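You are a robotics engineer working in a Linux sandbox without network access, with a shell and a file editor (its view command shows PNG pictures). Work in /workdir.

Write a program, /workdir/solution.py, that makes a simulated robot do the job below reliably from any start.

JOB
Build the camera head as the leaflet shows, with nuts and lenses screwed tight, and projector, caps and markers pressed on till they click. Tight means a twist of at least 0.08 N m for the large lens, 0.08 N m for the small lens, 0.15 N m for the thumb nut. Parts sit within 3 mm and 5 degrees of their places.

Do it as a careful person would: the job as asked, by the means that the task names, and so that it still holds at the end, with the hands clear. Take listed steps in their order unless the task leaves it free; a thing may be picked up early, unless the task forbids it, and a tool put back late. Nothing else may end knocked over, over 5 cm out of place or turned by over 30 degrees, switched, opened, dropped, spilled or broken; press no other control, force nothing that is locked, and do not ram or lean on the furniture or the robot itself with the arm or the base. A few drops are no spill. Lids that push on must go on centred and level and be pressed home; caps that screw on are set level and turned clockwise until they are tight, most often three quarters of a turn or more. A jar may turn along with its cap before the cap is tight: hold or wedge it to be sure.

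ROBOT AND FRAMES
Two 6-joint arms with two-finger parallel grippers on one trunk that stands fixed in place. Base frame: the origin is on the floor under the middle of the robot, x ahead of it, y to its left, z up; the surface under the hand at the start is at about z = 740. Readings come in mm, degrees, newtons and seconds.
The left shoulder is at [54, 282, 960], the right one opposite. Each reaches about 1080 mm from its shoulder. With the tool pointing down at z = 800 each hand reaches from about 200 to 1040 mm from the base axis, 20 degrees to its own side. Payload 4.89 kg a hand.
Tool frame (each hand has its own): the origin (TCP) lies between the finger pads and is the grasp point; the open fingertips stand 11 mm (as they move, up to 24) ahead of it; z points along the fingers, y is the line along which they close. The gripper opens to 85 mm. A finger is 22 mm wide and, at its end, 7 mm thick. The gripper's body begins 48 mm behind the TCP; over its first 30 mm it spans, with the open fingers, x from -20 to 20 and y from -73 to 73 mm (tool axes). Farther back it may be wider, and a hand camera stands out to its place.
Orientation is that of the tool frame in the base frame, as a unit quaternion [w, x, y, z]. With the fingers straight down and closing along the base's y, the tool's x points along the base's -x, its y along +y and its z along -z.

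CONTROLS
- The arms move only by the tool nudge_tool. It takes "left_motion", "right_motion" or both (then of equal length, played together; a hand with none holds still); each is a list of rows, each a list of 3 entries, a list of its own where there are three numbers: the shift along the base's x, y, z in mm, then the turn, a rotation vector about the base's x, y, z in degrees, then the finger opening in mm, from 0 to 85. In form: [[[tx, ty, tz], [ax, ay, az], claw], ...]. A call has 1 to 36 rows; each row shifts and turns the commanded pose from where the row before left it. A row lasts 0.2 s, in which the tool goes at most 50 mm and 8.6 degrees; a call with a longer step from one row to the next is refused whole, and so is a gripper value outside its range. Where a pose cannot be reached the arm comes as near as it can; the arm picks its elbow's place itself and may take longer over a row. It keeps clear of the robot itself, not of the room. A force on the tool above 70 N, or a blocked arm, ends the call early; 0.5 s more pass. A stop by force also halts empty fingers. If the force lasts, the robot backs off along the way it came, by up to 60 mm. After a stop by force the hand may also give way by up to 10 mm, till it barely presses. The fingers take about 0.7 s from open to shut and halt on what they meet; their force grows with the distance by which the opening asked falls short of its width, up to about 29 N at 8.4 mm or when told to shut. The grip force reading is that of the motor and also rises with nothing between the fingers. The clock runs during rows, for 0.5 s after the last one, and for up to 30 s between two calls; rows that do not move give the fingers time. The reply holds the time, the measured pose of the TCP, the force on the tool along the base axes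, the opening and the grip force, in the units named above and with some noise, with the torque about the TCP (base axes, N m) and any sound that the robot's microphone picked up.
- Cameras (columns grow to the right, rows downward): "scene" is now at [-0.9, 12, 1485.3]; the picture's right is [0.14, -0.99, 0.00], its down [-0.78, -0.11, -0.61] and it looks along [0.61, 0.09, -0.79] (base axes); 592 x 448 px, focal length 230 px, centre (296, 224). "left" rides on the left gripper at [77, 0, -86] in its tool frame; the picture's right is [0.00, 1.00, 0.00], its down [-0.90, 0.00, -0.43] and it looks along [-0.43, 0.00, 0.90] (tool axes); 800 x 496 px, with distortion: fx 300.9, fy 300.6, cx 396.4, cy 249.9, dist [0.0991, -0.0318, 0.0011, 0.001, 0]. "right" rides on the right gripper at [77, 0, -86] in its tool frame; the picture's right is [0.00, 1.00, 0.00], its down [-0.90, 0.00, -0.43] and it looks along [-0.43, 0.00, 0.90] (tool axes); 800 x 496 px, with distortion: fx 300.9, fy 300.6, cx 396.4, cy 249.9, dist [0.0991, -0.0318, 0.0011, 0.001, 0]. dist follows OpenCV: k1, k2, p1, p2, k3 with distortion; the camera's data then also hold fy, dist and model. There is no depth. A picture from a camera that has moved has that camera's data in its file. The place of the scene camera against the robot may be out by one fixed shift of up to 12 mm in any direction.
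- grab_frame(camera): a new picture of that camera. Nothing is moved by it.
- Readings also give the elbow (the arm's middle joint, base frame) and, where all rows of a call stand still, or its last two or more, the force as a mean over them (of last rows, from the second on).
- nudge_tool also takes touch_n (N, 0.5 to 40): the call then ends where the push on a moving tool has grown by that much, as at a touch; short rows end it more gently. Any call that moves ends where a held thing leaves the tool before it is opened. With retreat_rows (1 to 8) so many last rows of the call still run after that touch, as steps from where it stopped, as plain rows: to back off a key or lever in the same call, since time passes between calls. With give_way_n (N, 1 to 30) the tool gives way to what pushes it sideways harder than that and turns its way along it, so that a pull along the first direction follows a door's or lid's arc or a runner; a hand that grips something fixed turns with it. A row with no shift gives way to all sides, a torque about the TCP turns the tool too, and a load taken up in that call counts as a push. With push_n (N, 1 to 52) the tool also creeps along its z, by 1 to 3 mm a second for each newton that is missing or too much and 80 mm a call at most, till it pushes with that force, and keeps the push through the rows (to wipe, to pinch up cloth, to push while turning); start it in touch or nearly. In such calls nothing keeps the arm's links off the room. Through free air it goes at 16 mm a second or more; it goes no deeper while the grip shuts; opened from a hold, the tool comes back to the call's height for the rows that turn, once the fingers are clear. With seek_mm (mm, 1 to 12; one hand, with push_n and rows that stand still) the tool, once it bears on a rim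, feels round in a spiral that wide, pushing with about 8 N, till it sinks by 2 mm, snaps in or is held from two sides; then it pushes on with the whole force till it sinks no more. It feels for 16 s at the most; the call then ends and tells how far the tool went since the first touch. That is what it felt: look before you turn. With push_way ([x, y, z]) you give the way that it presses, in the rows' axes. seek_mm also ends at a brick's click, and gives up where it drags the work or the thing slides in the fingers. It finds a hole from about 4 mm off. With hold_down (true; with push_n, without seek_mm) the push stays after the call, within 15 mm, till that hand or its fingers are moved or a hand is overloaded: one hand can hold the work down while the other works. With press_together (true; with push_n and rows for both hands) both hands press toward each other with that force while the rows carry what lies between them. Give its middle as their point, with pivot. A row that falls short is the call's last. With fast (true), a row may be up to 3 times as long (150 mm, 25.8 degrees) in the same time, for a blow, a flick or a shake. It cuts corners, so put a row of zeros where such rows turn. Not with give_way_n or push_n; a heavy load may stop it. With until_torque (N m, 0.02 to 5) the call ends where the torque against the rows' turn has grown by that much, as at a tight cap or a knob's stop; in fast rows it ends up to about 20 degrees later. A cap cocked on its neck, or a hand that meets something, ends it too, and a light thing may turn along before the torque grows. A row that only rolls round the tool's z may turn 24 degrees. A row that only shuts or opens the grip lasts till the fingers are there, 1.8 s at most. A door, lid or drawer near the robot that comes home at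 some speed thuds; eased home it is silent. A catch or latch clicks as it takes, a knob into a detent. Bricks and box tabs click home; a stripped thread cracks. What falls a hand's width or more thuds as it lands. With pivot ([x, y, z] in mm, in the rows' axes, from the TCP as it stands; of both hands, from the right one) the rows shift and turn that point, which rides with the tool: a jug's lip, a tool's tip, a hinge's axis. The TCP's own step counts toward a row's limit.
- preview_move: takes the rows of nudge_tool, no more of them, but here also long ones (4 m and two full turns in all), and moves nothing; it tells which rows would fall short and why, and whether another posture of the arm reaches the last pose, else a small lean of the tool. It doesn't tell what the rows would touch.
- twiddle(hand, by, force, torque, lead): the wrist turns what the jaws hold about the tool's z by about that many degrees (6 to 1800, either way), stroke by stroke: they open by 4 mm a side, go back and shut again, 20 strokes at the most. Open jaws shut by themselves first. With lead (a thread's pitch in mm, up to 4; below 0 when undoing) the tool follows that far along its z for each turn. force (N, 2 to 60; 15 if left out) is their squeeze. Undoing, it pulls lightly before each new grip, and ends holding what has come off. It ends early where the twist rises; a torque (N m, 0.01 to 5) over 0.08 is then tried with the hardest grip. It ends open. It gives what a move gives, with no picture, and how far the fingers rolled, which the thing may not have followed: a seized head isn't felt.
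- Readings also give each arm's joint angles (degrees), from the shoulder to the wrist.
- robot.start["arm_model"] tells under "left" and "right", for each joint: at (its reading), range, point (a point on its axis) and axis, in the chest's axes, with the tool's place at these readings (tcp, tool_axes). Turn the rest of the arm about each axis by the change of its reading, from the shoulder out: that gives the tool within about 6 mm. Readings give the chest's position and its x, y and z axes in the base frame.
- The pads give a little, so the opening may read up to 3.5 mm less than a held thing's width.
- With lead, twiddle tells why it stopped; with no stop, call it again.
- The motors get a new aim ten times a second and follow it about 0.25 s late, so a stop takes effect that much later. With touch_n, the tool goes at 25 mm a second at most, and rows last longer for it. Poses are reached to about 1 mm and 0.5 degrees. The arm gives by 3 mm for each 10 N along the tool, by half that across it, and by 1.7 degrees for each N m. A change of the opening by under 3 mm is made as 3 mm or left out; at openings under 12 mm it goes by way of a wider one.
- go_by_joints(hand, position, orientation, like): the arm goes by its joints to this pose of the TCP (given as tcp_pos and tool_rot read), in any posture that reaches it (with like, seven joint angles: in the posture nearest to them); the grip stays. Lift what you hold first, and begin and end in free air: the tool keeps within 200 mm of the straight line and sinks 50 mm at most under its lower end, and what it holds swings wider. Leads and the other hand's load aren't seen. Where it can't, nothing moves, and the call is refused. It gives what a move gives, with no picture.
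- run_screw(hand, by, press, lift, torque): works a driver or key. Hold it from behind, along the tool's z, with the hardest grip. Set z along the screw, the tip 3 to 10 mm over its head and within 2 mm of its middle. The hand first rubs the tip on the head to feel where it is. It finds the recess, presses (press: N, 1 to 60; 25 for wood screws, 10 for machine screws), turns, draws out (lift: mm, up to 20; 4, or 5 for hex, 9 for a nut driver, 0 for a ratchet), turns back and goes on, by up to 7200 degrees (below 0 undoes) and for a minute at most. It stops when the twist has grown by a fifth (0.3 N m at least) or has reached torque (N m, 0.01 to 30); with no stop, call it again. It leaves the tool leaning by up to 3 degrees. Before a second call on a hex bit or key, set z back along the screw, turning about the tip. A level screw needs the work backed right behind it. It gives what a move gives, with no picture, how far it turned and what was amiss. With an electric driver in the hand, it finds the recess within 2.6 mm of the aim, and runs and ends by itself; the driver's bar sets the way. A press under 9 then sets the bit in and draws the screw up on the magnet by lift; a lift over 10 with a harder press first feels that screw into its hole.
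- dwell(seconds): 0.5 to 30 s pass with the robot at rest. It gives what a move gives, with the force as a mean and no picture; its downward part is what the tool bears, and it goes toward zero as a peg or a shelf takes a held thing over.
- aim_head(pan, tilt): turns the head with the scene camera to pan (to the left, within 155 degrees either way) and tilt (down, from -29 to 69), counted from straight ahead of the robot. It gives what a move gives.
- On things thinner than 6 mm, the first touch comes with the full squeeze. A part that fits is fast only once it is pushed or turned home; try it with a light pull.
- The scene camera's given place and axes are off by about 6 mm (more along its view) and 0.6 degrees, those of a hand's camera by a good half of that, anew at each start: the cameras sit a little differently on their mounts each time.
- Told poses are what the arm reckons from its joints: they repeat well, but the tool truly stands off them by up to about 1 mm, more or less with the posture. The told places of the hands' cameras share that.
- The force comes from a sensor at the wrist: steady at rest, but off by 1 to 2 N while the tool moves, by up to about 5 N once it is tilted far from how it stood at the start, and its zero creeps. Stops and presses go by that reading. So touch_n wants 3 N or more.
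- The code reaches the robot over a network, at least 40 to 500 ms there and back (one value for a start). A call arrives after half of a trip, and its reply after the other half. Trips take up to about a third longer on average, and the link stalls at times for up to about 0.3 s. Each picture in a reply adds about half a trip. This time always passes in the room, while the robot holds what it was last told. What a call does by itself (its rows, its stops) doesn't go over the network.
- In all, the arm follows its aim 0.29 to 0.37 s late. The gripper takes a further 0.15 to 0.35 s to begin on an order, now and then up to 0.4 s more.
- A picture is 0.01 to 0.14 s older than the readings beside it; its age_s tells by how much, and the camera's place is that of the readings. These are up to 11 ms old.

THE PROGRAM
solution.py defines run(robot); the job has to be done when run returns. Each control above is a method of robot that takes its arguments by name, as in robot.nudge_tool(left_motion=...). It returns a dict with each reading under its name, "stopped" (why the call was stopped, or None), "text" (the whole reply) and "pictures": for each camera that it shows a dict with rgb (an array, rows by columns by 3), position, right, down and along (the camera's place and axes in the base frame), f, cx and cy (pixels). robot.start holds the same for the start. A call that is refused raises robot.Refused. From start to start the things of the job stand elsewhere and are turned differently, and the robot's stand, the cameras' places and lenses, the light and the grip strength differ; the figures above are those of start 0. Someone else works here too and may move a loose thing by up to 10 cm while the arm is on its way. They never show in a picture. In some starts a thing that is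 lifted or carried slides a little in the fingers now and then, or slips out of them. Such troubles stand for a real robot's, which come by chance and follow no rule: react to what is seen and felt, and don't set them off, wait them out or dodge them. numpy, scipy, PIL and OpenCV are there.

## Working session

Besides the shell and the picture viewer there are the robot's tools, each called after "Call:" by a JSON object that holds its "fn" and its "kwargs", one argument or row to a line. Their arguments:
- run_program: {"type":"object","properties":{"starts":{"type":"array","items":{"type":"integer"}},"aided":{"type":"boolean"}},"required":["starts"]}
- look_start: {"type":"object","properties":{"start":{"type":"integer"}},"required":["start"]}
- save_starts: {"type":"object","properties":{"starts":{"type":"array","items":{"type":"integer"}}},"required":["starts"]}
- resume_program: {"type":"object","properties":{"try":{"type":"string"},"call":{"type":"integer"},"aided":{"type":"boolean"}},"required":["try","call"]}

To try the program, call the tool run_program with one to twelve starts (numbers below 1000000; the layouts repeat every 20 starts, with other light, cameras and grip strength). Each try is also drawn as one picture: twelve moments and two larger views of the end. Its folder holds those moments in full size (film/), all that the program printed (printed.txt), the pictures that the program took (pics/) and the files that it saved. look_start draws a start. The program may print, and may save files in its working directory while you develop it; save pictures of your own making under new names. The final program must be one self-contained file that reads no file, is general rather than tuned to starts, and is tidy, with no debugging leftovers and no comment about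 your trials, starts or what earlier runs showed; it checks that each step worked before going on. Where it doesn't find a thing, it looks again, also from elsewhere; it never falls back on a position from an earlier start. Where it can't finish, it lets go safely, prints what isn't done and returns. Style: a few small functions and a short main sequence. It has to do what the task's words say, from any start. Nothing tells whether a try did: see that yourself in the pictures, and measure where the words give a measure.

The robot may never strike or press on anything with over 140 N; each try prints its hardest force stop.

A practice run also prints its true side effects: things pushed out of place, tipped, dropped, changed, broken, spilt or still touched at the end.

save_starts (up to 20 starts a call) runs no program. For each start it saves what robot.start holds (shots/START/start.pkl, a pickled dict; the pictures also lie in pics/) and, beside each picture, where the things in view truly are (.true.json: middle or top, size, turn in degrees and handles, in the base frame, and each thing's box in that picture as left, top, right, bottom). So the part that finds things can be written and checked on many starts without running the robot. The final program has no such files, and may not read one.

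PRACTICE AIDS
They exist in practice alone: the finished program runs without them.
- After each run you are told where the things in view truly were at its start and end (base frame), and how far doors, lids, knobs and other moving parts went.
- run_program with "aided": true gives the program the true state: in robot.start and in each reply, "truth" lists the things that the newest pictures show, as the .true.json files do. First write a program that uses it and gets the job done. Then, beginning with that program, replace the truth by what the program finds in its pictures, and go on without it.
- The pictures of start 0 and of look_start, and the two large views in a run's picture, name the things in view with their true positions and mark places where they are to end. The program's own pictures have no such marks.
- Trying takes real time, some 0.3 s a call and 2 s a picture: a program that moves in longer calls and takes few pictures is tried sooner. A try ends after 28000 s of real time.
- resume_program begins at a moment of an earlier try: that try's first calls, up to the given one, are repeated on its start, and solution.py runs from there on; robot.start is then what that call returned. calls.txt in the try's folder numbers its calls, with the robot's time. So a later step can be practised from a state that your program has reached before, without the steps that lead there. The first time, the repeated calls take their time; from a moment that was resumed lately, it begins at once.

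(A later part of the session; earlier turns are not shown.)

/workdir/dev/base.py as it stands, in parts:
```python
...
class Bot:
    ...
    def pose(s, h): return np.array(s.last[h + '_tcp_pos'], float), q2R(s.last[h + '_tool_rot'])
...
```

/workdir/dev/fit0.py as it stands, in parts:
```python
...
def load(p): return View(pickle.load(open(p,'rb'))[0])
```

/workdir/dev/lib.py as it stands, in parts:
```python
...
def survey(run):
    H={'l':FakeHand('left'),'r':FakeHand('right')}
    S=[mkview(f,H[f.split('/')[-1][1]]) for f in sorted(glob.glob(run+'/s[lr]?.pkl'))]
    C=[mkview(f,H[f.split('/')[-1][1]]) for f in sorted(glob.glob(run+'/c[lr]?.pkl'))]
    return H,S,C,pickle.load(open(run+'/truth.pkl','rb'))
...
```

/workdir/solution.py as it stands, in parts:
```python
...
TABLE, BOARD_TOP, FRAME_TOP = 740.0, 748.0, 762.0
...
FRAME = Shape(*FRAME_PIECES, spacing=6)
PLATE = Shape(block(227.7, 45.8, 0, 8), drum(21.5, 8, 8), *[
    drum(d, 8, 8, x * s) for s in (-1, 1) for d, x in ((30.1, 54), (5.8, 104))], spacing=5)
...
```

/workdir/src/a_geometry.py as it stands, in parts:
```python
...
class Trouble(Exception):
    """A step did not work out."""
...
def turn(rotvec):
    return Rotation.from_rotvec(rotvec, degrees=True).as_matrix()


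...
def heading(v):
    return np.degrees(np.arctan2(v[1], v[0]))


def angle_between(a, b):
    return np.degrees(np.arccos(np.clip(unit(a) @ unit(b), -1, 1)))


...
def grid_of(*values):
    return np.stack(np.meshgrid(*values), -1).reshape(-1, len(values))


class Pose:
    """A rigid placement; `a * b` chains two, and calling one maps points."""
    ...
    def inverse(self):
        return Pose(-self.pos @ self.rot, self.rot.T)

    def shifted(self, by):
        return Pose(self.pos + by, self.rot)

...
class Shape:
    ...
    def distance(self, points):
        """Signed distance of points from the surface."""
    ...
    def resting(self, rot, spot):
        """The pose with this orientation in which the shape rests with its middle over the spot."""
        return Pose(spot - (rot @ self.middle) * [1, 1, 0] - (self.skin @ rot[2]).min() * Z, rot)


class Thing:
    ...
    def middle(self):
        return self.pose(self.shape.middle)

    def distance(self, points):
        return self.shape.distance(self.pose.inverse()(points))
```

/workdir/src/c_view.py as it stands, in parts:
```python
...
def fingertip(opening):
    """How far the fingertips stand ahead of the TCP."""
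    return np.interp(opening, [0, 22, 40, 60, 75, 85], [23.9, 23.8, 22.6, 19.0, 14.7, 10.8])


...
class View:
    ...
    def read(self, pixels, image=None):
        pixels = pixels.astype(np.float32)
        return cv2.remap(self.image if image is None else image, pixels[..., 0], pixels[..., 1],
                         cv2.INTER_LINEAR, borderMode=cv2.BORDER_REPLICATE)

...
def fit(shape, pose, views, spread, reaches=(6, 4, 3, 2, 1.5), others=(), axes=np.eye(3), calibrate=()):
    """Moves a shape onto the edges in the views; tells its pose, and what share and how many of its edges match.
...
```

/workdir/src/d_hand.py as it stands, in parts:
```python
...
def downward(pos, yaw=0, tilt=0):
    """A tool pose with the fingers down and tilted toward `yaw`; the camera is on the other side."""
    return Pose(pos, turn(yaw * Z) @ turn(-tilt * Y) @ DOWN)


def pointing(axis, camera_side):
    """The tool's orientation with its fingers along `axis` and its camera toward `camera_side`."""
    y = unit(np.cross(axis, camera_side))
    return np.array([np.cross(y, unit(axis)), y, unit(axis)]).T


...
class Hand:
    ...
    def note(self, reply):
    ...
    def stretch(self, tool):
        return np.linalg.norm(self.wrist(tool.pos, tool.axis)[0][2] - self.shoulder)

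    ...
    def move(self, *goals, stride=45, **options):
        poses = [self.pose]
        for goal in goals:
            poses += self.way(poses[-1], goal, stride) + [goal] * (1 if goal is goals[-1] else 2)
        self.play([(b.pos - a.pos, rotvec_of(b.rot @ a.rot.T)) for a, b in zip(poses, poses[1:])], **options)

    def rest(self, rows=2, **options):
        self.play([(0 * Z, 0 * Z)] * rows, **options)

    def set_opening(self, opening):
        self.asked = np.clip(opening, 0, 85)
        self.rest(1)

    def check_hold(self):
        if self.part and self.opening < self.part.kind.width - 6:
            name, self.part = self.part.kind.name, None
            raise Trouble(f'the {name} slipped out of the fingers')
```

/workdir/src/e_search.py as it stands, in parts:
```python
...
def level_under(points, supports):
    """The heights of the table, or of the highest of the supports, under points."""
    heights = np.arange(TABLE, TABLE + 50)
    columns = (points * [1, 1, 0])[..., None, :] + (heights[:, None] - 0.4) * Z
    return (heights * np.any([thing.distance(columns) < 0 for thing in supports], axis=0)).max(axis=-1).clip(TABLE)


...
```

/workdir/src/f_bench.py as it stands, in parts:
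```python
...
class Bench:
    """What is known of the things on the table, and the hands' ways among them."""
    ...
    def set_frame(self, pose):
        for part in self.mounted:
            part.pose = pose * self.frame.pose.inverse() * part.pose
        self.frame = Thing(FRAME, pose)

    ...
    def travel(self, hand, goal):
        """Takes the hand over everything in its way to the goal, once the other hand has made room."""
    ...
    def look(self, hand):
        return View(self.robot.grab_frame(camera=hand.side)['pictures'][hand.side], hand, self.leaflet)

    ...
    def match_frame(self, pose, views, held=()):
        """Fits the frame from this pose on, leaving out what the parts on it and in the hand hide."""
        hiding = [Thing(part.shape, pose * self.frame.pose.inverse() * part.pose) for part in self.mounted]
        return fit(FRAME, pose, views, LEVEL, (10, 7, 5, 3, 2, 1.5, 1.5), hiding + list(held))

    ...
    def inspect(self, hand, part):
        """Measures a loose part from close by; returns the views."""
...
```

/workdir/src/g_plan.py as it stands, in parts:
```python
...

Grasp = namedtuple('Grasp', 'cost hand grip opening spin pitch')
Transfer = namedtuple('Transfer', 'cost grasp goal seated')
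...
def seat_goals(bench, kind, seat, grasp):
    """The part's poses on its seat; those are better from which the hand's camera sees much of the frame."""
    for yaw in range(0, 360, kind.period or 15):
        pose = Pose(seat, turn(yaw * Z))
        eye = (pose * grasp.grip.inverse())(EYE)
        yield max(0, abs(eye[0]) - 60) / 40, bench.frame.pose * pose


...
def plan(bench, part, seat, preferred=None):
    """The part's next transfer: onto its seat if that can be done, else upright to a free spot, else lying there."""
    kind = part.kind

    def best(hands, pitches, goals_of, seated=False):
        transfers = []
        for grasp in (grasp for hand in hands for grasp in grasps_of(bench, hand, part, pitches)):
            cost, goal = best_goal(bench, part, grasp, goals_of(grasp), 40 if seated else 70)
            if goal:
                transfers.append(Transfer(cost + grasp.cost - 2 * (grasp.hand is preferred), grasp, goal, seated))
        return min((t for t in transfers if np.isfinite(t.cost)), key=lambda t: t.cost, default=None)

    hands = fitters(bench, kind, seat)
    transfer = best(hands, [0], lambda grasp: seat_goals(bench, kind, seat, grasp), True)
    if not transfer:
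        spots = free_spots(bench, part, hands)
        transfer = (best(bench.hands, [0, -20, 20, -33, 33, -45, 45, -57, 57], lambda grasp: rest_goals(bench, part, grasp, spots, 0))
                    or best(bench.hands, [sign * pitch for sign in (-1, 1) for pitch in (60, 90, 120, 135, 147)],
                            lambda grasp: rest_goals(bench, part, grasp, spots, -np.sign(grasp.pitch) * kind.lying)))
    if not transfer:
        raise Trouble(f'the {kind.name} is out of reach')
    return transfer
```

```bash
cd /workdir && cat > src/h_job.py <<'E'


# ---------------------------------------------------------------- taking and placing

def take(bench, part, grasp, views):
    """Closes the hand on the part, after a last look at it from just above."""
    hand, kind = grasp.hand, part.kind
    hand.asked = grasp.opening
    bench.travel(hand, (part.pose * grasp.grip.inverse()).shifted(35 * Z))
    match = fit(kind.shape, part.pose, [bench.look(hand)], (3, 3, 0.3, 0.3, 0.3, 3), (5, 3, 2, 1.5))
    if match.quality < 0.12 or np.linalg.norm(match.pose.pos - part.pose.pos) > 3:
        raise Trouble(f'the {kind.name} has moved')
    tool = part.pose * grasp.grip.inverse()
    hand.move(tool, stride=5, touch_n=6)
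    if hand.pose.pos[2] > tool.pos[2] + 2.5:
        raise Trouble(f'the fingers met something beside the {kind.name}')
    hand.set_opening(0)
    if abs(hand.opening + 1 - kind.width) > 3:
        hand.set_opening(grasp.opening)
        raise Trouble(f'the fingers did not close on the {kind.name}')
    hand.part, hand.grip = part, grasp.grip.shifted(hand.pose.inverse()(tool.pos) * [1, 0, 1])
    hand.move(hand.pose.shifted(15 * Z), stride=8)
    hand.check_hold()


def check_grip(hand, view):
    """Measures in the picture how the part sits in the fingers."""
    shape, axes = hand.part.shape, view.tool.rot
    felt = view.tool * hand.grip
    match = fit(shape, felt, [view], (1, 0.3, 0.4, 0.3, 2, 0.3), (4, 3, 2, 1.5), axes=axes)
    for drop, spin in grid_of([0, 5, 10], [-14, 0, 14]):
        slid = felt.turned(turn(spin * axes[:, 1]), felt(hand.part.kind.waist * Z)).shifted(-drop * Z)
        other = fit(shape, slid, [view], (4, 0.3, 4, 0.5, 10, 0.5), axes=axes)
        if other.quality > 1.2 * match.quality + 0.05:
            match = other
    if match.quality > 0.15:
        hand.grip = view.tool.inverse() * match.pose
        hand.part.pose = hand.pose * hand.grip


def lower(hand, goal, near):
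    """Lowers the held part toward the goal until it bears; tells how far over the goal it then is."""
    tool = goal * hand.grip.inverse()
    hand.move(tool.shifted((near + 4) * Z), stride=4, touch_n=5)
    if not hand.stopped:
        hand.move(tool.shifted(-3 * Z), stride=0.7, touch_n=3.5)
    hand.check_hold()
    return hand.part.pose.pos[2] - goal.pos[2]


def release(hand):
    part, hand.part = hand.part, None
    hand.set_opening(part.kind.width + 11)


def withdraw(hand):
    hand.move(hand.pose.shifted(40 * Z), stride=12)


def set_down(bench, hand, goal):
    """Stands or lays the held part at the goal and lets go of it."""
    bench.travel(hand, (goal * hand.grip.inverse()).shifted(20 * Z))
    check_grip(hand, bench.look(hand))
    hand.move((goal * hand.grip.inverse()).shifted(20 * Z), touch_n=6)
    if lower(hand, goal, 0) > 4:
        raise Trouble(f'something is in the way of the {hand.part.kind.name}')
    release(hand)
    withdraw(hand)


def insert(bench, hand, goal):
    """Brings the held part onto its seat, as far as it goes without force."""
    part, kind = hand.part, hand.part.kind
    seat, views = bench.frame.pose.inverse() * goal, []
    for height in (45, 10):
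        bench.travel(hand, (bench.frame.pose * seat * hand.grip.inverse()).shifted((kind.rim + height) * Z))
        views.append(bench.look(hand))
        check_grip(hand, views[-1])
        match = bench.match_frame(bench.frame.pose, views, [Thing(kind.shape, view.tool * hand.grip) for view in views])
        if match.quality < 0.12:
            raise Trouble('the frame is not where it was')
        bench.set_frame(match.pose)
    goal = bench.frame.pose * seat
    if angle_between((goal * hand.grip.inverse()).axis, -Z) > 12:
        raise Trouble(f'the {kind.name} has tipped in the fingers')
    hand.snapped = False
    height = lower(hand, goal, kind.rim)
    if kind.sunk + 2 < height < kind.rim + 4:
        hand.rest(push_n=10, seek_mm=4)
        hand.check_hold()
        height = part.pose.pos[2] - goal.pos[2]
    if height > kind.sunk + 2:
        raise Trouble(f'the {kind.name} does not go into its place')


def press_home(hand):
    """Presses the held part until it clicks, at last with the fingertips on its top."""
    part = hand.part
    for force in (8, 13, 18):
        if not hand.snapped:
            hand.rest(6, push_n=force)
    release(hand)
    if not hand.snapped:
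        top = Pose(part.pose(part.shape.height * Z) + fingertip(0) * Z, pointing(-Z, hand.pose.rot[:, 0]))
        hand.move(top.shifted(12 * Z), stride=10)
        hand.set_opening(0)
        hand.move(top.shifted(-8 * Z), stride=1.5, touch_n=4)
        for force in (15, 25, 35):
            if not hand.snapped:
                hand.rest(6, push_n=force)
    if not hand.snapped:
        raise Trouble(f'the {part.kind.name} did not click')


def screw_home(bench, hand):
    """Spins the part down its thread, then tightens it while pressing the frame onto the table."""
    part, kind = hand.part, hand.part.kind
    release(hand)
    hand.move(Pose(part.pose.pos * [1, 1, 0] + hand.pose.pos * Z, pointing(-Z, hand.pose.rot[:, 0])))
    turned = 0
    while turned < 3600:
        hand.note(bench.robot.twiddle(hand=hand.side, by=900, force=15, torque=1.4 * kind.torque, lead=0.8))
        turned += 900
        if hand.stopped:
            return
    raise Trouble(f'the {kind.name} does not get tight')


def check_seated(bench, hand, part, goal):
    """Looks whether the part sits in its place."""
    view = bench.look(hand)
    match = fit(part.shape, goal, [view], (0.7, 0.7, 4, 4, 4, 2), others=bench.mounted)
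    part.pose = goal


def mount(bench, kind, seat):
    """Takes a loose part of this kind to its seat, by way of free spots where it must be turned or handed on."""
    parts = [part for part in bench.loose if part.kind is kind]
    if not parts:
        raise Trouble(f'no {kind.name} was found')
    part = min(parts, key=lambda part: np.linalg.norm(part.middle - bench.frame.pose(seat)))
    for _ in range(6):
        hand = plan(bench, part, seat).grasp.hand
        views = bench.inspect(hand, part)
        transfer = plan(bench, part, seat, hand)
        if transfer.grasp.hand is not hand:
            continue
        take(bench, part, transfer.grasp, views)
        if transfer.seated:
            break
        set_down(bench, hand, transfer.goal)
    else:
        raise Trouble(f'the {kind.name} could not be taken upright')
    placing = bench.frame.pose.inverse() * transfer.goal
    insert(bench, hand, transfer.goal)
    if kind.clicks:
        press_home(hand)
    elif kind.torque:
        screw_home(bench, hand)
    else:
        release(hand)
    withdraw(hand)
    check_seated(bench, hand, part, bench.frame.pose * placing)
    bench.loose.remove(part)
    bench.mounted.append(part)


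def let_go(bench):
    """Frees the hands after a mishap: what they hold is set down on a free spot."""
    for hand in bench.hands:
        part = hand.part
        if part:
            release(hand)
        if hand.pose.pos[2] < 900:
            withdraw(hand)


def run(robot):
    bench, mishaps = Bench(robot), 0
    steps = [(kind, seat) for kind in KINDS for seat in kind.seats]
    while steps and mishaps < 3:
        try:
            bench.survey()
            while steps:
                mount(bench, *steps[0])
                steps.pop(0)
        except Trouble as trouble:
            print(f'{trouble}; looking again')
            mishaps += 1
            let_go(bench)
    for hand in bench.hands:
        bench.travel(hand, hand.home)
    print('not done: ' + ', '.join(kind.name for kind, _ in steps) if steps else 'the camera head is built')
E
cat > dev/q1.py <<'E'
from lib import *
import re
def layouts():
    L={}
    for l in open('/workdir/layouts.txt'):
        if l.startswith('---'): cur=L.setdefault(int(l.split()[1]),[])
        else:
            m=re.match(r'\s+(.*?)\s+(\[.*?\]) (\[.*?\]) yaw (\S+) tilt (\S+)',l)
            if m: cur.append(dict(name=m[1],centre=np.array(eval(m[2])),size=eval(m[3]),yaw=float(m[4]),tilt=float(m[5])))
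    return L
class FR:
    def __init__(s,n): s.start=pickle.load(open(f'/workdir/shots/{n}/start.pkl','rb'))
def leaflet_of(n):
    for f in glob.glob(f'/workdir/shots/{n}/pics/*.true.json'):
        for t in json.load(open(f))['things']:
            if 'leaflet' in t['name']: return t
def bench_of(n,T,rng):
    b=Bench(FR(n))
    for t in T:
        c=t['centre']; R=turn(t['yaw']*Z)
        if 'frame' in t['name']: b.frame=Thing(FRAME,Pose([c[0],c[1],762],R))
        elif 'board' in t['name']: b.boards.append(Thing(BOARDS[t['size'][0]<220],Pose([c[0],c[1],748],R)))
        else:
            k=[k for k in KINDS if k.name==t['name']]
            if not k: continue
            k=k[0]
            if t['tilt']>45: R=turn(rng.uniform(0,360)*Z)@turn(t['tilt']*Y)
            p=Thing(k.shape,Pose(c-R@k.shape.middle,R),k)
            if not any(np.linalg.norm(p.middle-o.middle)<8 for o in b.loose): b.loose.append(p)
    for p in b.loose:
        if p.kind is not PLATE: p.pose=p.shape.resting(p.pose.rot,p.middle*[1,1,0]+level_under(p.middle,b.boards)*Z)
    t=leaflet_of(n)
    if t: b.leaflet=Thing(LEAFLET,Pose([t['centre'][0],t['centre'][1],740],turn(t['yaw']*Z))*Pose([0,-96.5,0],LEAFLET_LEAN))
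    else: b.leaflet=Thing(LEAFLET,Pose([b.frame.pose.pos[0]+240,50,740],turn(-90*Z))*Pose([0,0,0],LEAFLET_LEAN))
    st=[thing.pose(thing.shape.skin) for thing in b.things]; b.area=Delaunay(np.vstack([s[s[:,2]<FRAME_TOP,:2] for s in st]))
    return b
if __name__=='__main__':
  L=layouts()
  for n in [int(a) for a in sys.argv[1:]]:
    rng=np.random.default_rng(n); b=bench_of(n,L[n],rng); t0=time.time(); out=[]
    worst=max(min(h.stretch(downward(b.frame.pose(s)+(k.tips+64)*Z)) for h in b.hands) for k in KINDS for s in k.seats)
    for kind in KINDS:
        for seat in kind.seats:
            parts=[p for p in b.loose if p.kind is kind]
            if not parts: out.append(kind.name+' ABSENT'); continue
            part=min(parts,key=lambda p:np.linalg.norm(p.middle-b.frame.pose(seat))); seq=[]
            try:
                for _ in range(5):
                    t=plan(b,part,seat); seq.append(f"{t.grasp.hand.side[0]}{t.grasp.pitch}:{t.cost:.1f}"); part.pose=t.goal
                    if t.seated: break
            except Trouble as e: seq.append('FAIL'); part.pose=b.frame.pose*Pose(seat)
            b.loose.remove(part); b.mounted.append(part); out.append(''.join(w[:2] for w in kind.name.split())+' '+'>'.join(seq))
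    print(n,f'w{worst:.0f} {time.time()-t0:.0f}s',' | '.join(out),flush=True)
E
cd dev; (python3 q1.py 0 1 2 3 4 5 6 7 8 9 > o1.txt 2>&1 &  python3 q1.py 10 11 12 13 14 15 16 17 18 19 > o2.txt 2>&1; wait; cat o1.txt o2.txt)
```

```text
0 w607 10s blca l0:0.0 | reca r0:0.0 | dopr l45:4.0>l0:0.0 | clpl r0:0.8 | thnu r0:0.0 | thnu r0:0.2 | lale l0:0.0 | smle l0:0.0 | laleca l0:4.0 | smleca l0:4.0 | trma r-45:3.2>r0:1.0 | trma r-90:1.1>r-45:3.4>r0:0.0 | trma r-57:3.5>r0:0.5
1 w772 19s blca r0:0.7 | reca l0:0.4 | dopr r45:3.2>r0:0.0 | clpl r0:0.8 | thnu r0:0.4 | thnu l0:0.9 | lale l0:0.2 | smle l0:0.0 | laleca r0:4.1 | smleca FAIL | trma r-90:1.6>r-45:3.8>r0:1.4 | trma r-90:1.2>r-45:3.4>r0:0.5 | trma r-33:3.5>r0:0.9
2 w641 11s blca r0:0.1 | reca l0:0.0 | dopr r-45:4.0>l0:0.0 | clpl r0:0.8 | thnu l0:0.1 | thnu l0:0.1 | lale l0:0.0 | smle l0:0.0 | laleca l0:4.0 | smleca r0:4.1 | trma r-45:3.2>l0:1.0 | trma l45:3.4>r0:0.0 | trma r-45:3.1>r0:0.6
3 w731 18s blca l0:0.3 | reca l0:0.1 | dopr l-45:3.2>l0:0.1 | clpl FAIL | thnu l0:0.6 | thnu l0:0.0 | lale l0:0.3 | smle l0:0.0 | laleca l0:4.3 | smleca l0:4.0 | trma r45:3.6>l0:1.3 | trma r-45:3.3>l0:0.0 | trma r-45:3.3>l0:0.8
4 w696 9s blca l0:0.4 | reca l0:0.1 | dopr r-45:3.4>l0:0.0 | clpl r0:0.8 | thnu r0:0.5 | thnu r0:0.0 | lale l0:0.1 | smle l0:0.0 | laleca l0:4.1 | smleca l0:4.0 | trma r45:3.2>r0:1.2 | trma r-45:3.2>r0:0.1 | trma r-45:4.8>r0:0.7
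5 w701 9s blca r0:0.7 | reca l0:0.3 | dopr l-45:3.4>l0:0.0 | clpl r0:0.9 | thnu l0:0.1 | thnu r0:0.1 | lale l0:0.0 | smle l0:0.0 | laleca r0:4.0 | smleca l0:4.0 | trma l45:4.4>l0:1.0 | trma r45:4.5>r0:0.0 | trma r-45:3.3>r0:0.5
6 w751 10s blca l0:0.2 | reca l0:0.1 | dopr r45:3.3>l0:0.0 | clpl r0:1.1 | thnu l0:0.4 | thnu FAIL | lale l0:0.2 | smle l0:0.0 | laleca l0:4.2 | smleca l0:4.1 | trma l-45:4.2>r0:1.8 | trma r45:3.3>r0:0.4 | trma r45:3.3>r0:1.4
7 w699 13s blca l0:0.0 | reca l0:0.0 | dopr l45:3.3>l0:0.0 | clpl r0:0.9 | thnu l0:0.7 | thnu r0:0.1 | lale l0:0.3 | smle l0:0.0 | laleca r-45:4.2>l0:4.5 | smleca l0:4.0 | trma r-45:3.4>r0:2.0 | trma r-57:4.9>r0:0.0 | trma r-45:3.5>r0:0.5
8 w613 17s blca FAIL | reca l0:0.0 | dopr FAIL | clpl r0:0.7 | thnu l0:0.1 | thnu r0:0.0 | lale l0:0.1 | smle l0:0.0 | laleca l0:4.0 | smleca r-45:8.0>l0:4.0 | trma r-45:3.3>r0:1.5 | trma FAIL | trma r45:3.4>r0:0.7
9 w741 9s blca l0:0.2 | reca r0:0.0 | dopr l-45:3.4>r0:0.0 | clpl r0:0.7 | thnu r0:0.4 | thnu r0:0.1 | lale r0:0.1 | smle l0:0.0 | laleca l0:4.3 | smleca l0:4.0 | trma r45:3.7>r0:1.2 | trma r-45:3.3>r0:0.1 | trma r45:3.4>r0:0.7
10 w676 14s blca l0:0.0 | reca l0:0.0 | dopr l-57:4.0>l0:0.0 | clpl r0:0.9 | thnu l0:0.1 | thnu l0:0.0 | lale r0:0.0 | smle l0:0.0 | laleca l45:8.1>l0:4.0 | smleca l0:4.0 | trma r-45:4.0>l0:1.0 | trma l-57:5.3>r0:0.0 | trma r-45:3.2>r0:0.5
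11 w722 11s blca l0:0.0 | reca l0:0.1 | dopr l-45:3.7>l0:0.0 | clpl l0:3.0 | thnu l0:0.1 | thnu l0:0.5 | lale l0:0.0 | smle l0:0.0 | laleca l-45:4.0>l0:4.6 | smleca l0:4.0 | trma FAIL | trma r45:3.2>l0:0.4 | trma r45:3.2>l0:0.5
12 w670 18s blca l0:0.0 | reca l0:0.2 | dopr l-45:3.5>l0:0.0 | clpl r0:0.8 | thnu r0:0.0 | thnu l0:0.5 | lale r0:0.0 | smle r0:0.2 | laleca FAIL | smleca l45:8.1>l0:4.2 | trma l-33:4.3>r0:1.1 | trma r-45:3.1>l0:0.1 | trma r-57:3.6>r0:0.6
13 w612 6s blca l0:0.0 | reca r0:0.0 | dopr FAIL | clpl r0:0.7 | thnu l0:0.1 | thnu l0:0.0 | lale l0:0.0 | smle l0:0.0 | laleca l0:4.0 | smleca l0:4.0 | trma r-45:3.2>r0:1.5 | trma FAIL | trma r-45:3.2>r0:0.7
14 w732 9s blca l0:0.1 | reca l0:0.0 | dopr l-90:2.5>l-45:3.5>l0:0.1 | clpl r0:1.5 | thnu l0:0.2 | thnu r0:1.0 | lale l0:0.0 | smle l0:0.0 | laleca l0:4.5 | smleca l0:4.0 | trma l-90:3.2>l-45:3.5>l0:1.2 | trma l45:3.2>l0:0.0 | trma r-45:3.4>r0:0.5
15 w671 11s blca l-45:3.0>l0:0.0 | reca r0:0.0 | dopr l-45:3.4>l0:0.0 | clpl r0:0.9 | thnu l0:0.1 | thnu r0:0.1 | lale l0:0.0 | smle r0:0.0 | laleca l0:4.0 | smleca l0:4.0 | trma l45:3.2>r0:1.0 | trma r-45:3.1>r0:0.0 | trma r45:3.3>r0:0.5
16 w784 19s blca l45:4.1>l0:0.6 | reca l0:0.6>r0:0.1 | dopr FAIL | clpl r0:0.9 | thnu l0:0.3 | thumb nut ABSENT | lale r-20:1.7>r0:0.3 | smle r0:0.0 | laleca l0:4.7 | smleca r0:4.0 | trma r-57:9.0>l0:2.0 | trma l45:3.3>r0:0.3 | trma r-45:3.3>r0:0.5
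17 w800 13s blca l0:0.0 | reca l0:1.3 | dopr l120:3.1>l-45:3.5>l0:0.4 | clpl FAIL | thnu l0:0.1 | thnu r0:1.0 | lale l0:0.1 | smle l0:0.9 | laleca l0:4.1 | smleca l0:5.0 | trma l-45:3.3>l0:1.5 | trma l57:4.6>l0:1.3 | trma r45:3.3>r0:1.0
18 w856 26s blca l0:0.9>r0:1.2 | reca FAIL | dopr l45:4.4>r0:2.0 | clpl FAIL | thnu r0:0.3 | thnu FAIL | lale l-20:1.9>r0:1.2 | smle FAIL | laleca r0:4.7 | smleca FAIL | trma r-90:2.6>r45:3.4>r0:1.8 | trma FAIL | trma FAIL
19 w575 17s blca l0:0.1 | reca l0:0.1 | dopr l45:3.3>l0:0.0 | clpl r0:0.7 | thnu l0:0.4 | thnu l0:0.0 | lale l0:1.7 | smle l0:0.0 | laleca l0:4.1 | smleca l45:6.6>l0:4.0 | trma r-33:6.0>r0:1.2 | trma l135:7.0>l57:3.9>l0:0.0 | trma r-57:4.3>r0:0.7
```

```bash
cd /workdir/dev && cat > q2.py <<'E'
from q1 import *
L=layouts(); FIX=pickle.load(open('fix.pkl','rb'))
print([n for n in range(20) if leaflet_of(n)])
for n in range(20):
    F=[t for t in L[n] if 'frame' in t['name']][0]
    s=''
    if n in FIX: p=Pose(*FIX[n][1][4]); s=f'leaflet {p.pos.round()} {heading(p.rot[:,0]):.0f}'
    print(n,F['centre'],F['yaw'],s,[(t['name'],t['centre'],t['yaw']) for t in L[n] if 'leaf' in t['name']])
E
python3 q2.py; grep -A16 -E "^--- (3|17)$" ../layouts.txt | grep -E "^---|plate|board|frame"
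```

```text
[]
0 [624.  75. 767.] -89.0 leaflet [837.  61. 740.] -90 []
1 [731.  39. 767.] -10.0 leaflet [925. 141. 740.] -94 []
2 [665.  69. 767.] -110.0  []
3 [745. 182. 767.] -17.0 leaflet [925. 157. 740.] -82 []
4 [636.   7. 767.] 2.0  []
5 [712.  39. 767.] -87.0  []
6 [725.  49. 767.] 6.0 leaflet [1021.   53.  740.] -92 []
7 [709.  38. 767.] -88.0  []
8 [573.   9. 767.] 40.0 leaflet [889. -15. 740.] -94 []
9 [684.   3. 767.] -3.0 leaflet [861.  21. 740.] -90 []
10 [688.  47. 767.] -88.0  []
11 [783. 133. 767.] -91.0  []
12 [627. -40. 767.] 176.0 leaflet [ 937. -107.  740.] -74 []
13 [558. -35. 767.] 37.0  []
14 [770.  80. 767.] -90.0 leaflet [993.  65. 740.] -102 []
15 [672.  31. 767.] -87.0 leaflet [877. -35. 740.] -88 []
16 [809. -71. 767.] -88.0 leaflet [1021.  -75.  740.] -84 []
17 [844.  77. 767.] -90.0  []
18 [865.  -9. 767.] 59.0 leaflet [1005.   37.  740.] -96 []
19 [564. 112. 767.] 15.0  []
--- 3
  camera head frame  [745.0, 182.0, 767.0] [240.0, 88.0, 55.0] yaw -17.0 tilt 0 [740.0, 795.0]
  clamp plate        [799.0, -153.0, 761.0] [228.0, 46.0, 8.0] yaw -95.0 tilt 0 [757.0, 765.0]
  parts board        [708.0, 384.0, 746.0] [200.0, 200.0, 12.0] yaw -86.0 tilt 0 [740.0, 752.0]
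  parts board        [738.0, -148.0, 748.0] [240.0, 200.0, 17.0] yaw -95.0 tilt 0 [740.0, 757.0]
--- 17
  camera head frame  [844.0, 77.0, 767.0] [240.0, 88.0, 55.0] yaw -90.0 tilt 0 [740.0, 795.0]
  clamp plate        [915.0, -201.0, 761.0] [228.0, 46.0, 8.0] yaw -80.0 tilt 0 [757.0, 765.0]
  parts board        [854.0, -212.0, 748.0] [240.0, 200.0, 17.0] yaw -80.0 tilt 0 [740.0, 757.0]
--- 18
```

```bash
cd /workdir && python3 - <<'E'
p='src/g_plan.py'; s=open(p).read()
s=s.replace('''    transfer = best(hands, [0], lambda grasp: seat_goals(bench, kind, seat, grasp), True)
''','''    transfer = best(*((bench.hands, TILTS) if kind is PLATE else (hands, [0])),
                    lambda grasp: seat_goals(bench, kind, seat, grasp), True)
''')
s=s.replace("[0, -20, 20, -33, 33, -45, 45, -57, 57]","TILTS")
s=s.replace("Grasp = namedtuple","TILTS = [0, -20, 20, -33, 33, -45, 45, -57, 57]\nGrasp = namedtuple")
open(p,'w').write(s)
p='dev/q1.py'; s=open(p).read()
a=s.index("    t=leaflet_of(n)"); b=s.index("    st=[")
s=s[:a]+'''    FIX=pickle.load(open('fix.pkl','rb'))
    if n in FIX: b.leaflet=Thing(LEAFLET,Pose(*FIX[n][1][4]))
    else:
        P=np.vstack([t.pose(t.shape.skin) for t in b.things]); x=max(b.frame.pose.pos[0]+200,P[np.abs(P[:,1]-50)<230,0].max()+15)
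        b.leaflet=Thing(LEAFLET,Pose([x,50,740],turn(-90*Z))*Pose([0,0,0],LEAFLET_LEAN))
'''+s[b:]
s=s.replace("except Trouble as e: seq.append('FAIL');","except Trouble as e: seq.append('FAIL'); print('   ',n,kind.name,part.middle.round(),round(heading(part.pose.axis)),round(part.tilt),[(t.kind.name if t.kind else 'fix',round(float(t.distance(part.pose(part.shape.skin)).min()))) for t in b.things if t is not part and t.distance(part.pose(part.shape.skin)).min()<40]);")
s=s.replace("' | '.join(out)","' | '.join(o for o in out if 'FAIL' in o or 'ABS' in o or o.count('>')>1 or 'clpl' in o)")
open(p,'w').write(s)
E
cd dev; (python3 q1.py 0 1 2 3 4 5 6 7 8 9 > o1.txt 2>&1 &  python3 q1.py 10 11 12 13 14 15 16 17 18 19 > o2.txt 2>&1; wait; cat o1.txt o2.txt)
```

```text
0 w607 17s clpl r20:0.8 | trma r-90:1.1>r-45:3.4>r0:0.0
    1 small lens cap [654. 251. 745.] 0 0 [('fix', 0)]
1 w772 23s clpl r0:0.8 | smleca FAIL | trma r-90:1.6>r-45:3.8>r0:1.4 | trma r-90:1.2>r-45:3.4>r0:0.5
2 w641 13s clpl r0:0.8
3 w731 10s clpl r20:2.0
4 w696 12s clpl r0:0.8
5 w701 12s clpl r0:0.9
6 w751 13s clpl r0:1.1
7 w699 15s clpl r0:0.9
8 w613 21s clpl r0:0.7
9 w741 11s clpl r0:0.7
10 w676 22s clpl r0:0.9
    11 tracking marker [715.  69. 748.] 10 87 [('fix', 1), ('red camera', 31), ('clamp plate', 35)]
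11 w722 13s clpl l0:3.0 | trma FAIL
12 w670 17s clpl r0:0.8
13 w612 11s dopr l-90:1.4>l45:3.6>l0:0.0 | clpl r0:0.7
14 w732 11s dopr l-90:2.5>l-45:3.5>l0:0.1 | clpl r20:1.2 | trma l-90:3.2>l-45:3.5>l0:1.2
15 w671 14s clpl r20:0.9
16 w784 22s clpl r0:0.9 | thumb nut ABSENT
17 w800 8s dopr l120:3.1>l-45:3.5>l0:0.4 | clpl r20:3.0
    18 red camera [989. 309. 760.] 0 0 [('large lens', 29)]
    18 thumb nut [ 753. -311.  755.] 0 0 [('fix', 0)]
    18 small lens [698.  97. 756.] 0 0 [('fix', 36)]
    18 small lens cap [764. 282. 753.] 0 0 [('fix', 0)]
    18 tracking marker [ 660. -439.  748.] 101 85 [('fix', 7)]
    18 tracking marker [ 570. -426.  748.] -102 85 []
18 w856 29s reca FAIL | clpl r20:1.5 | thnu FAIL | smle FAIL | smleca FAIL | trma r-90:2.6>r45:3.4>r0:1.8 | trma FAIL | trma FAIL
19 w575 19s clpl r0:0.7 | trma r-90:1.7>r45:3.4>l0:0.0
```

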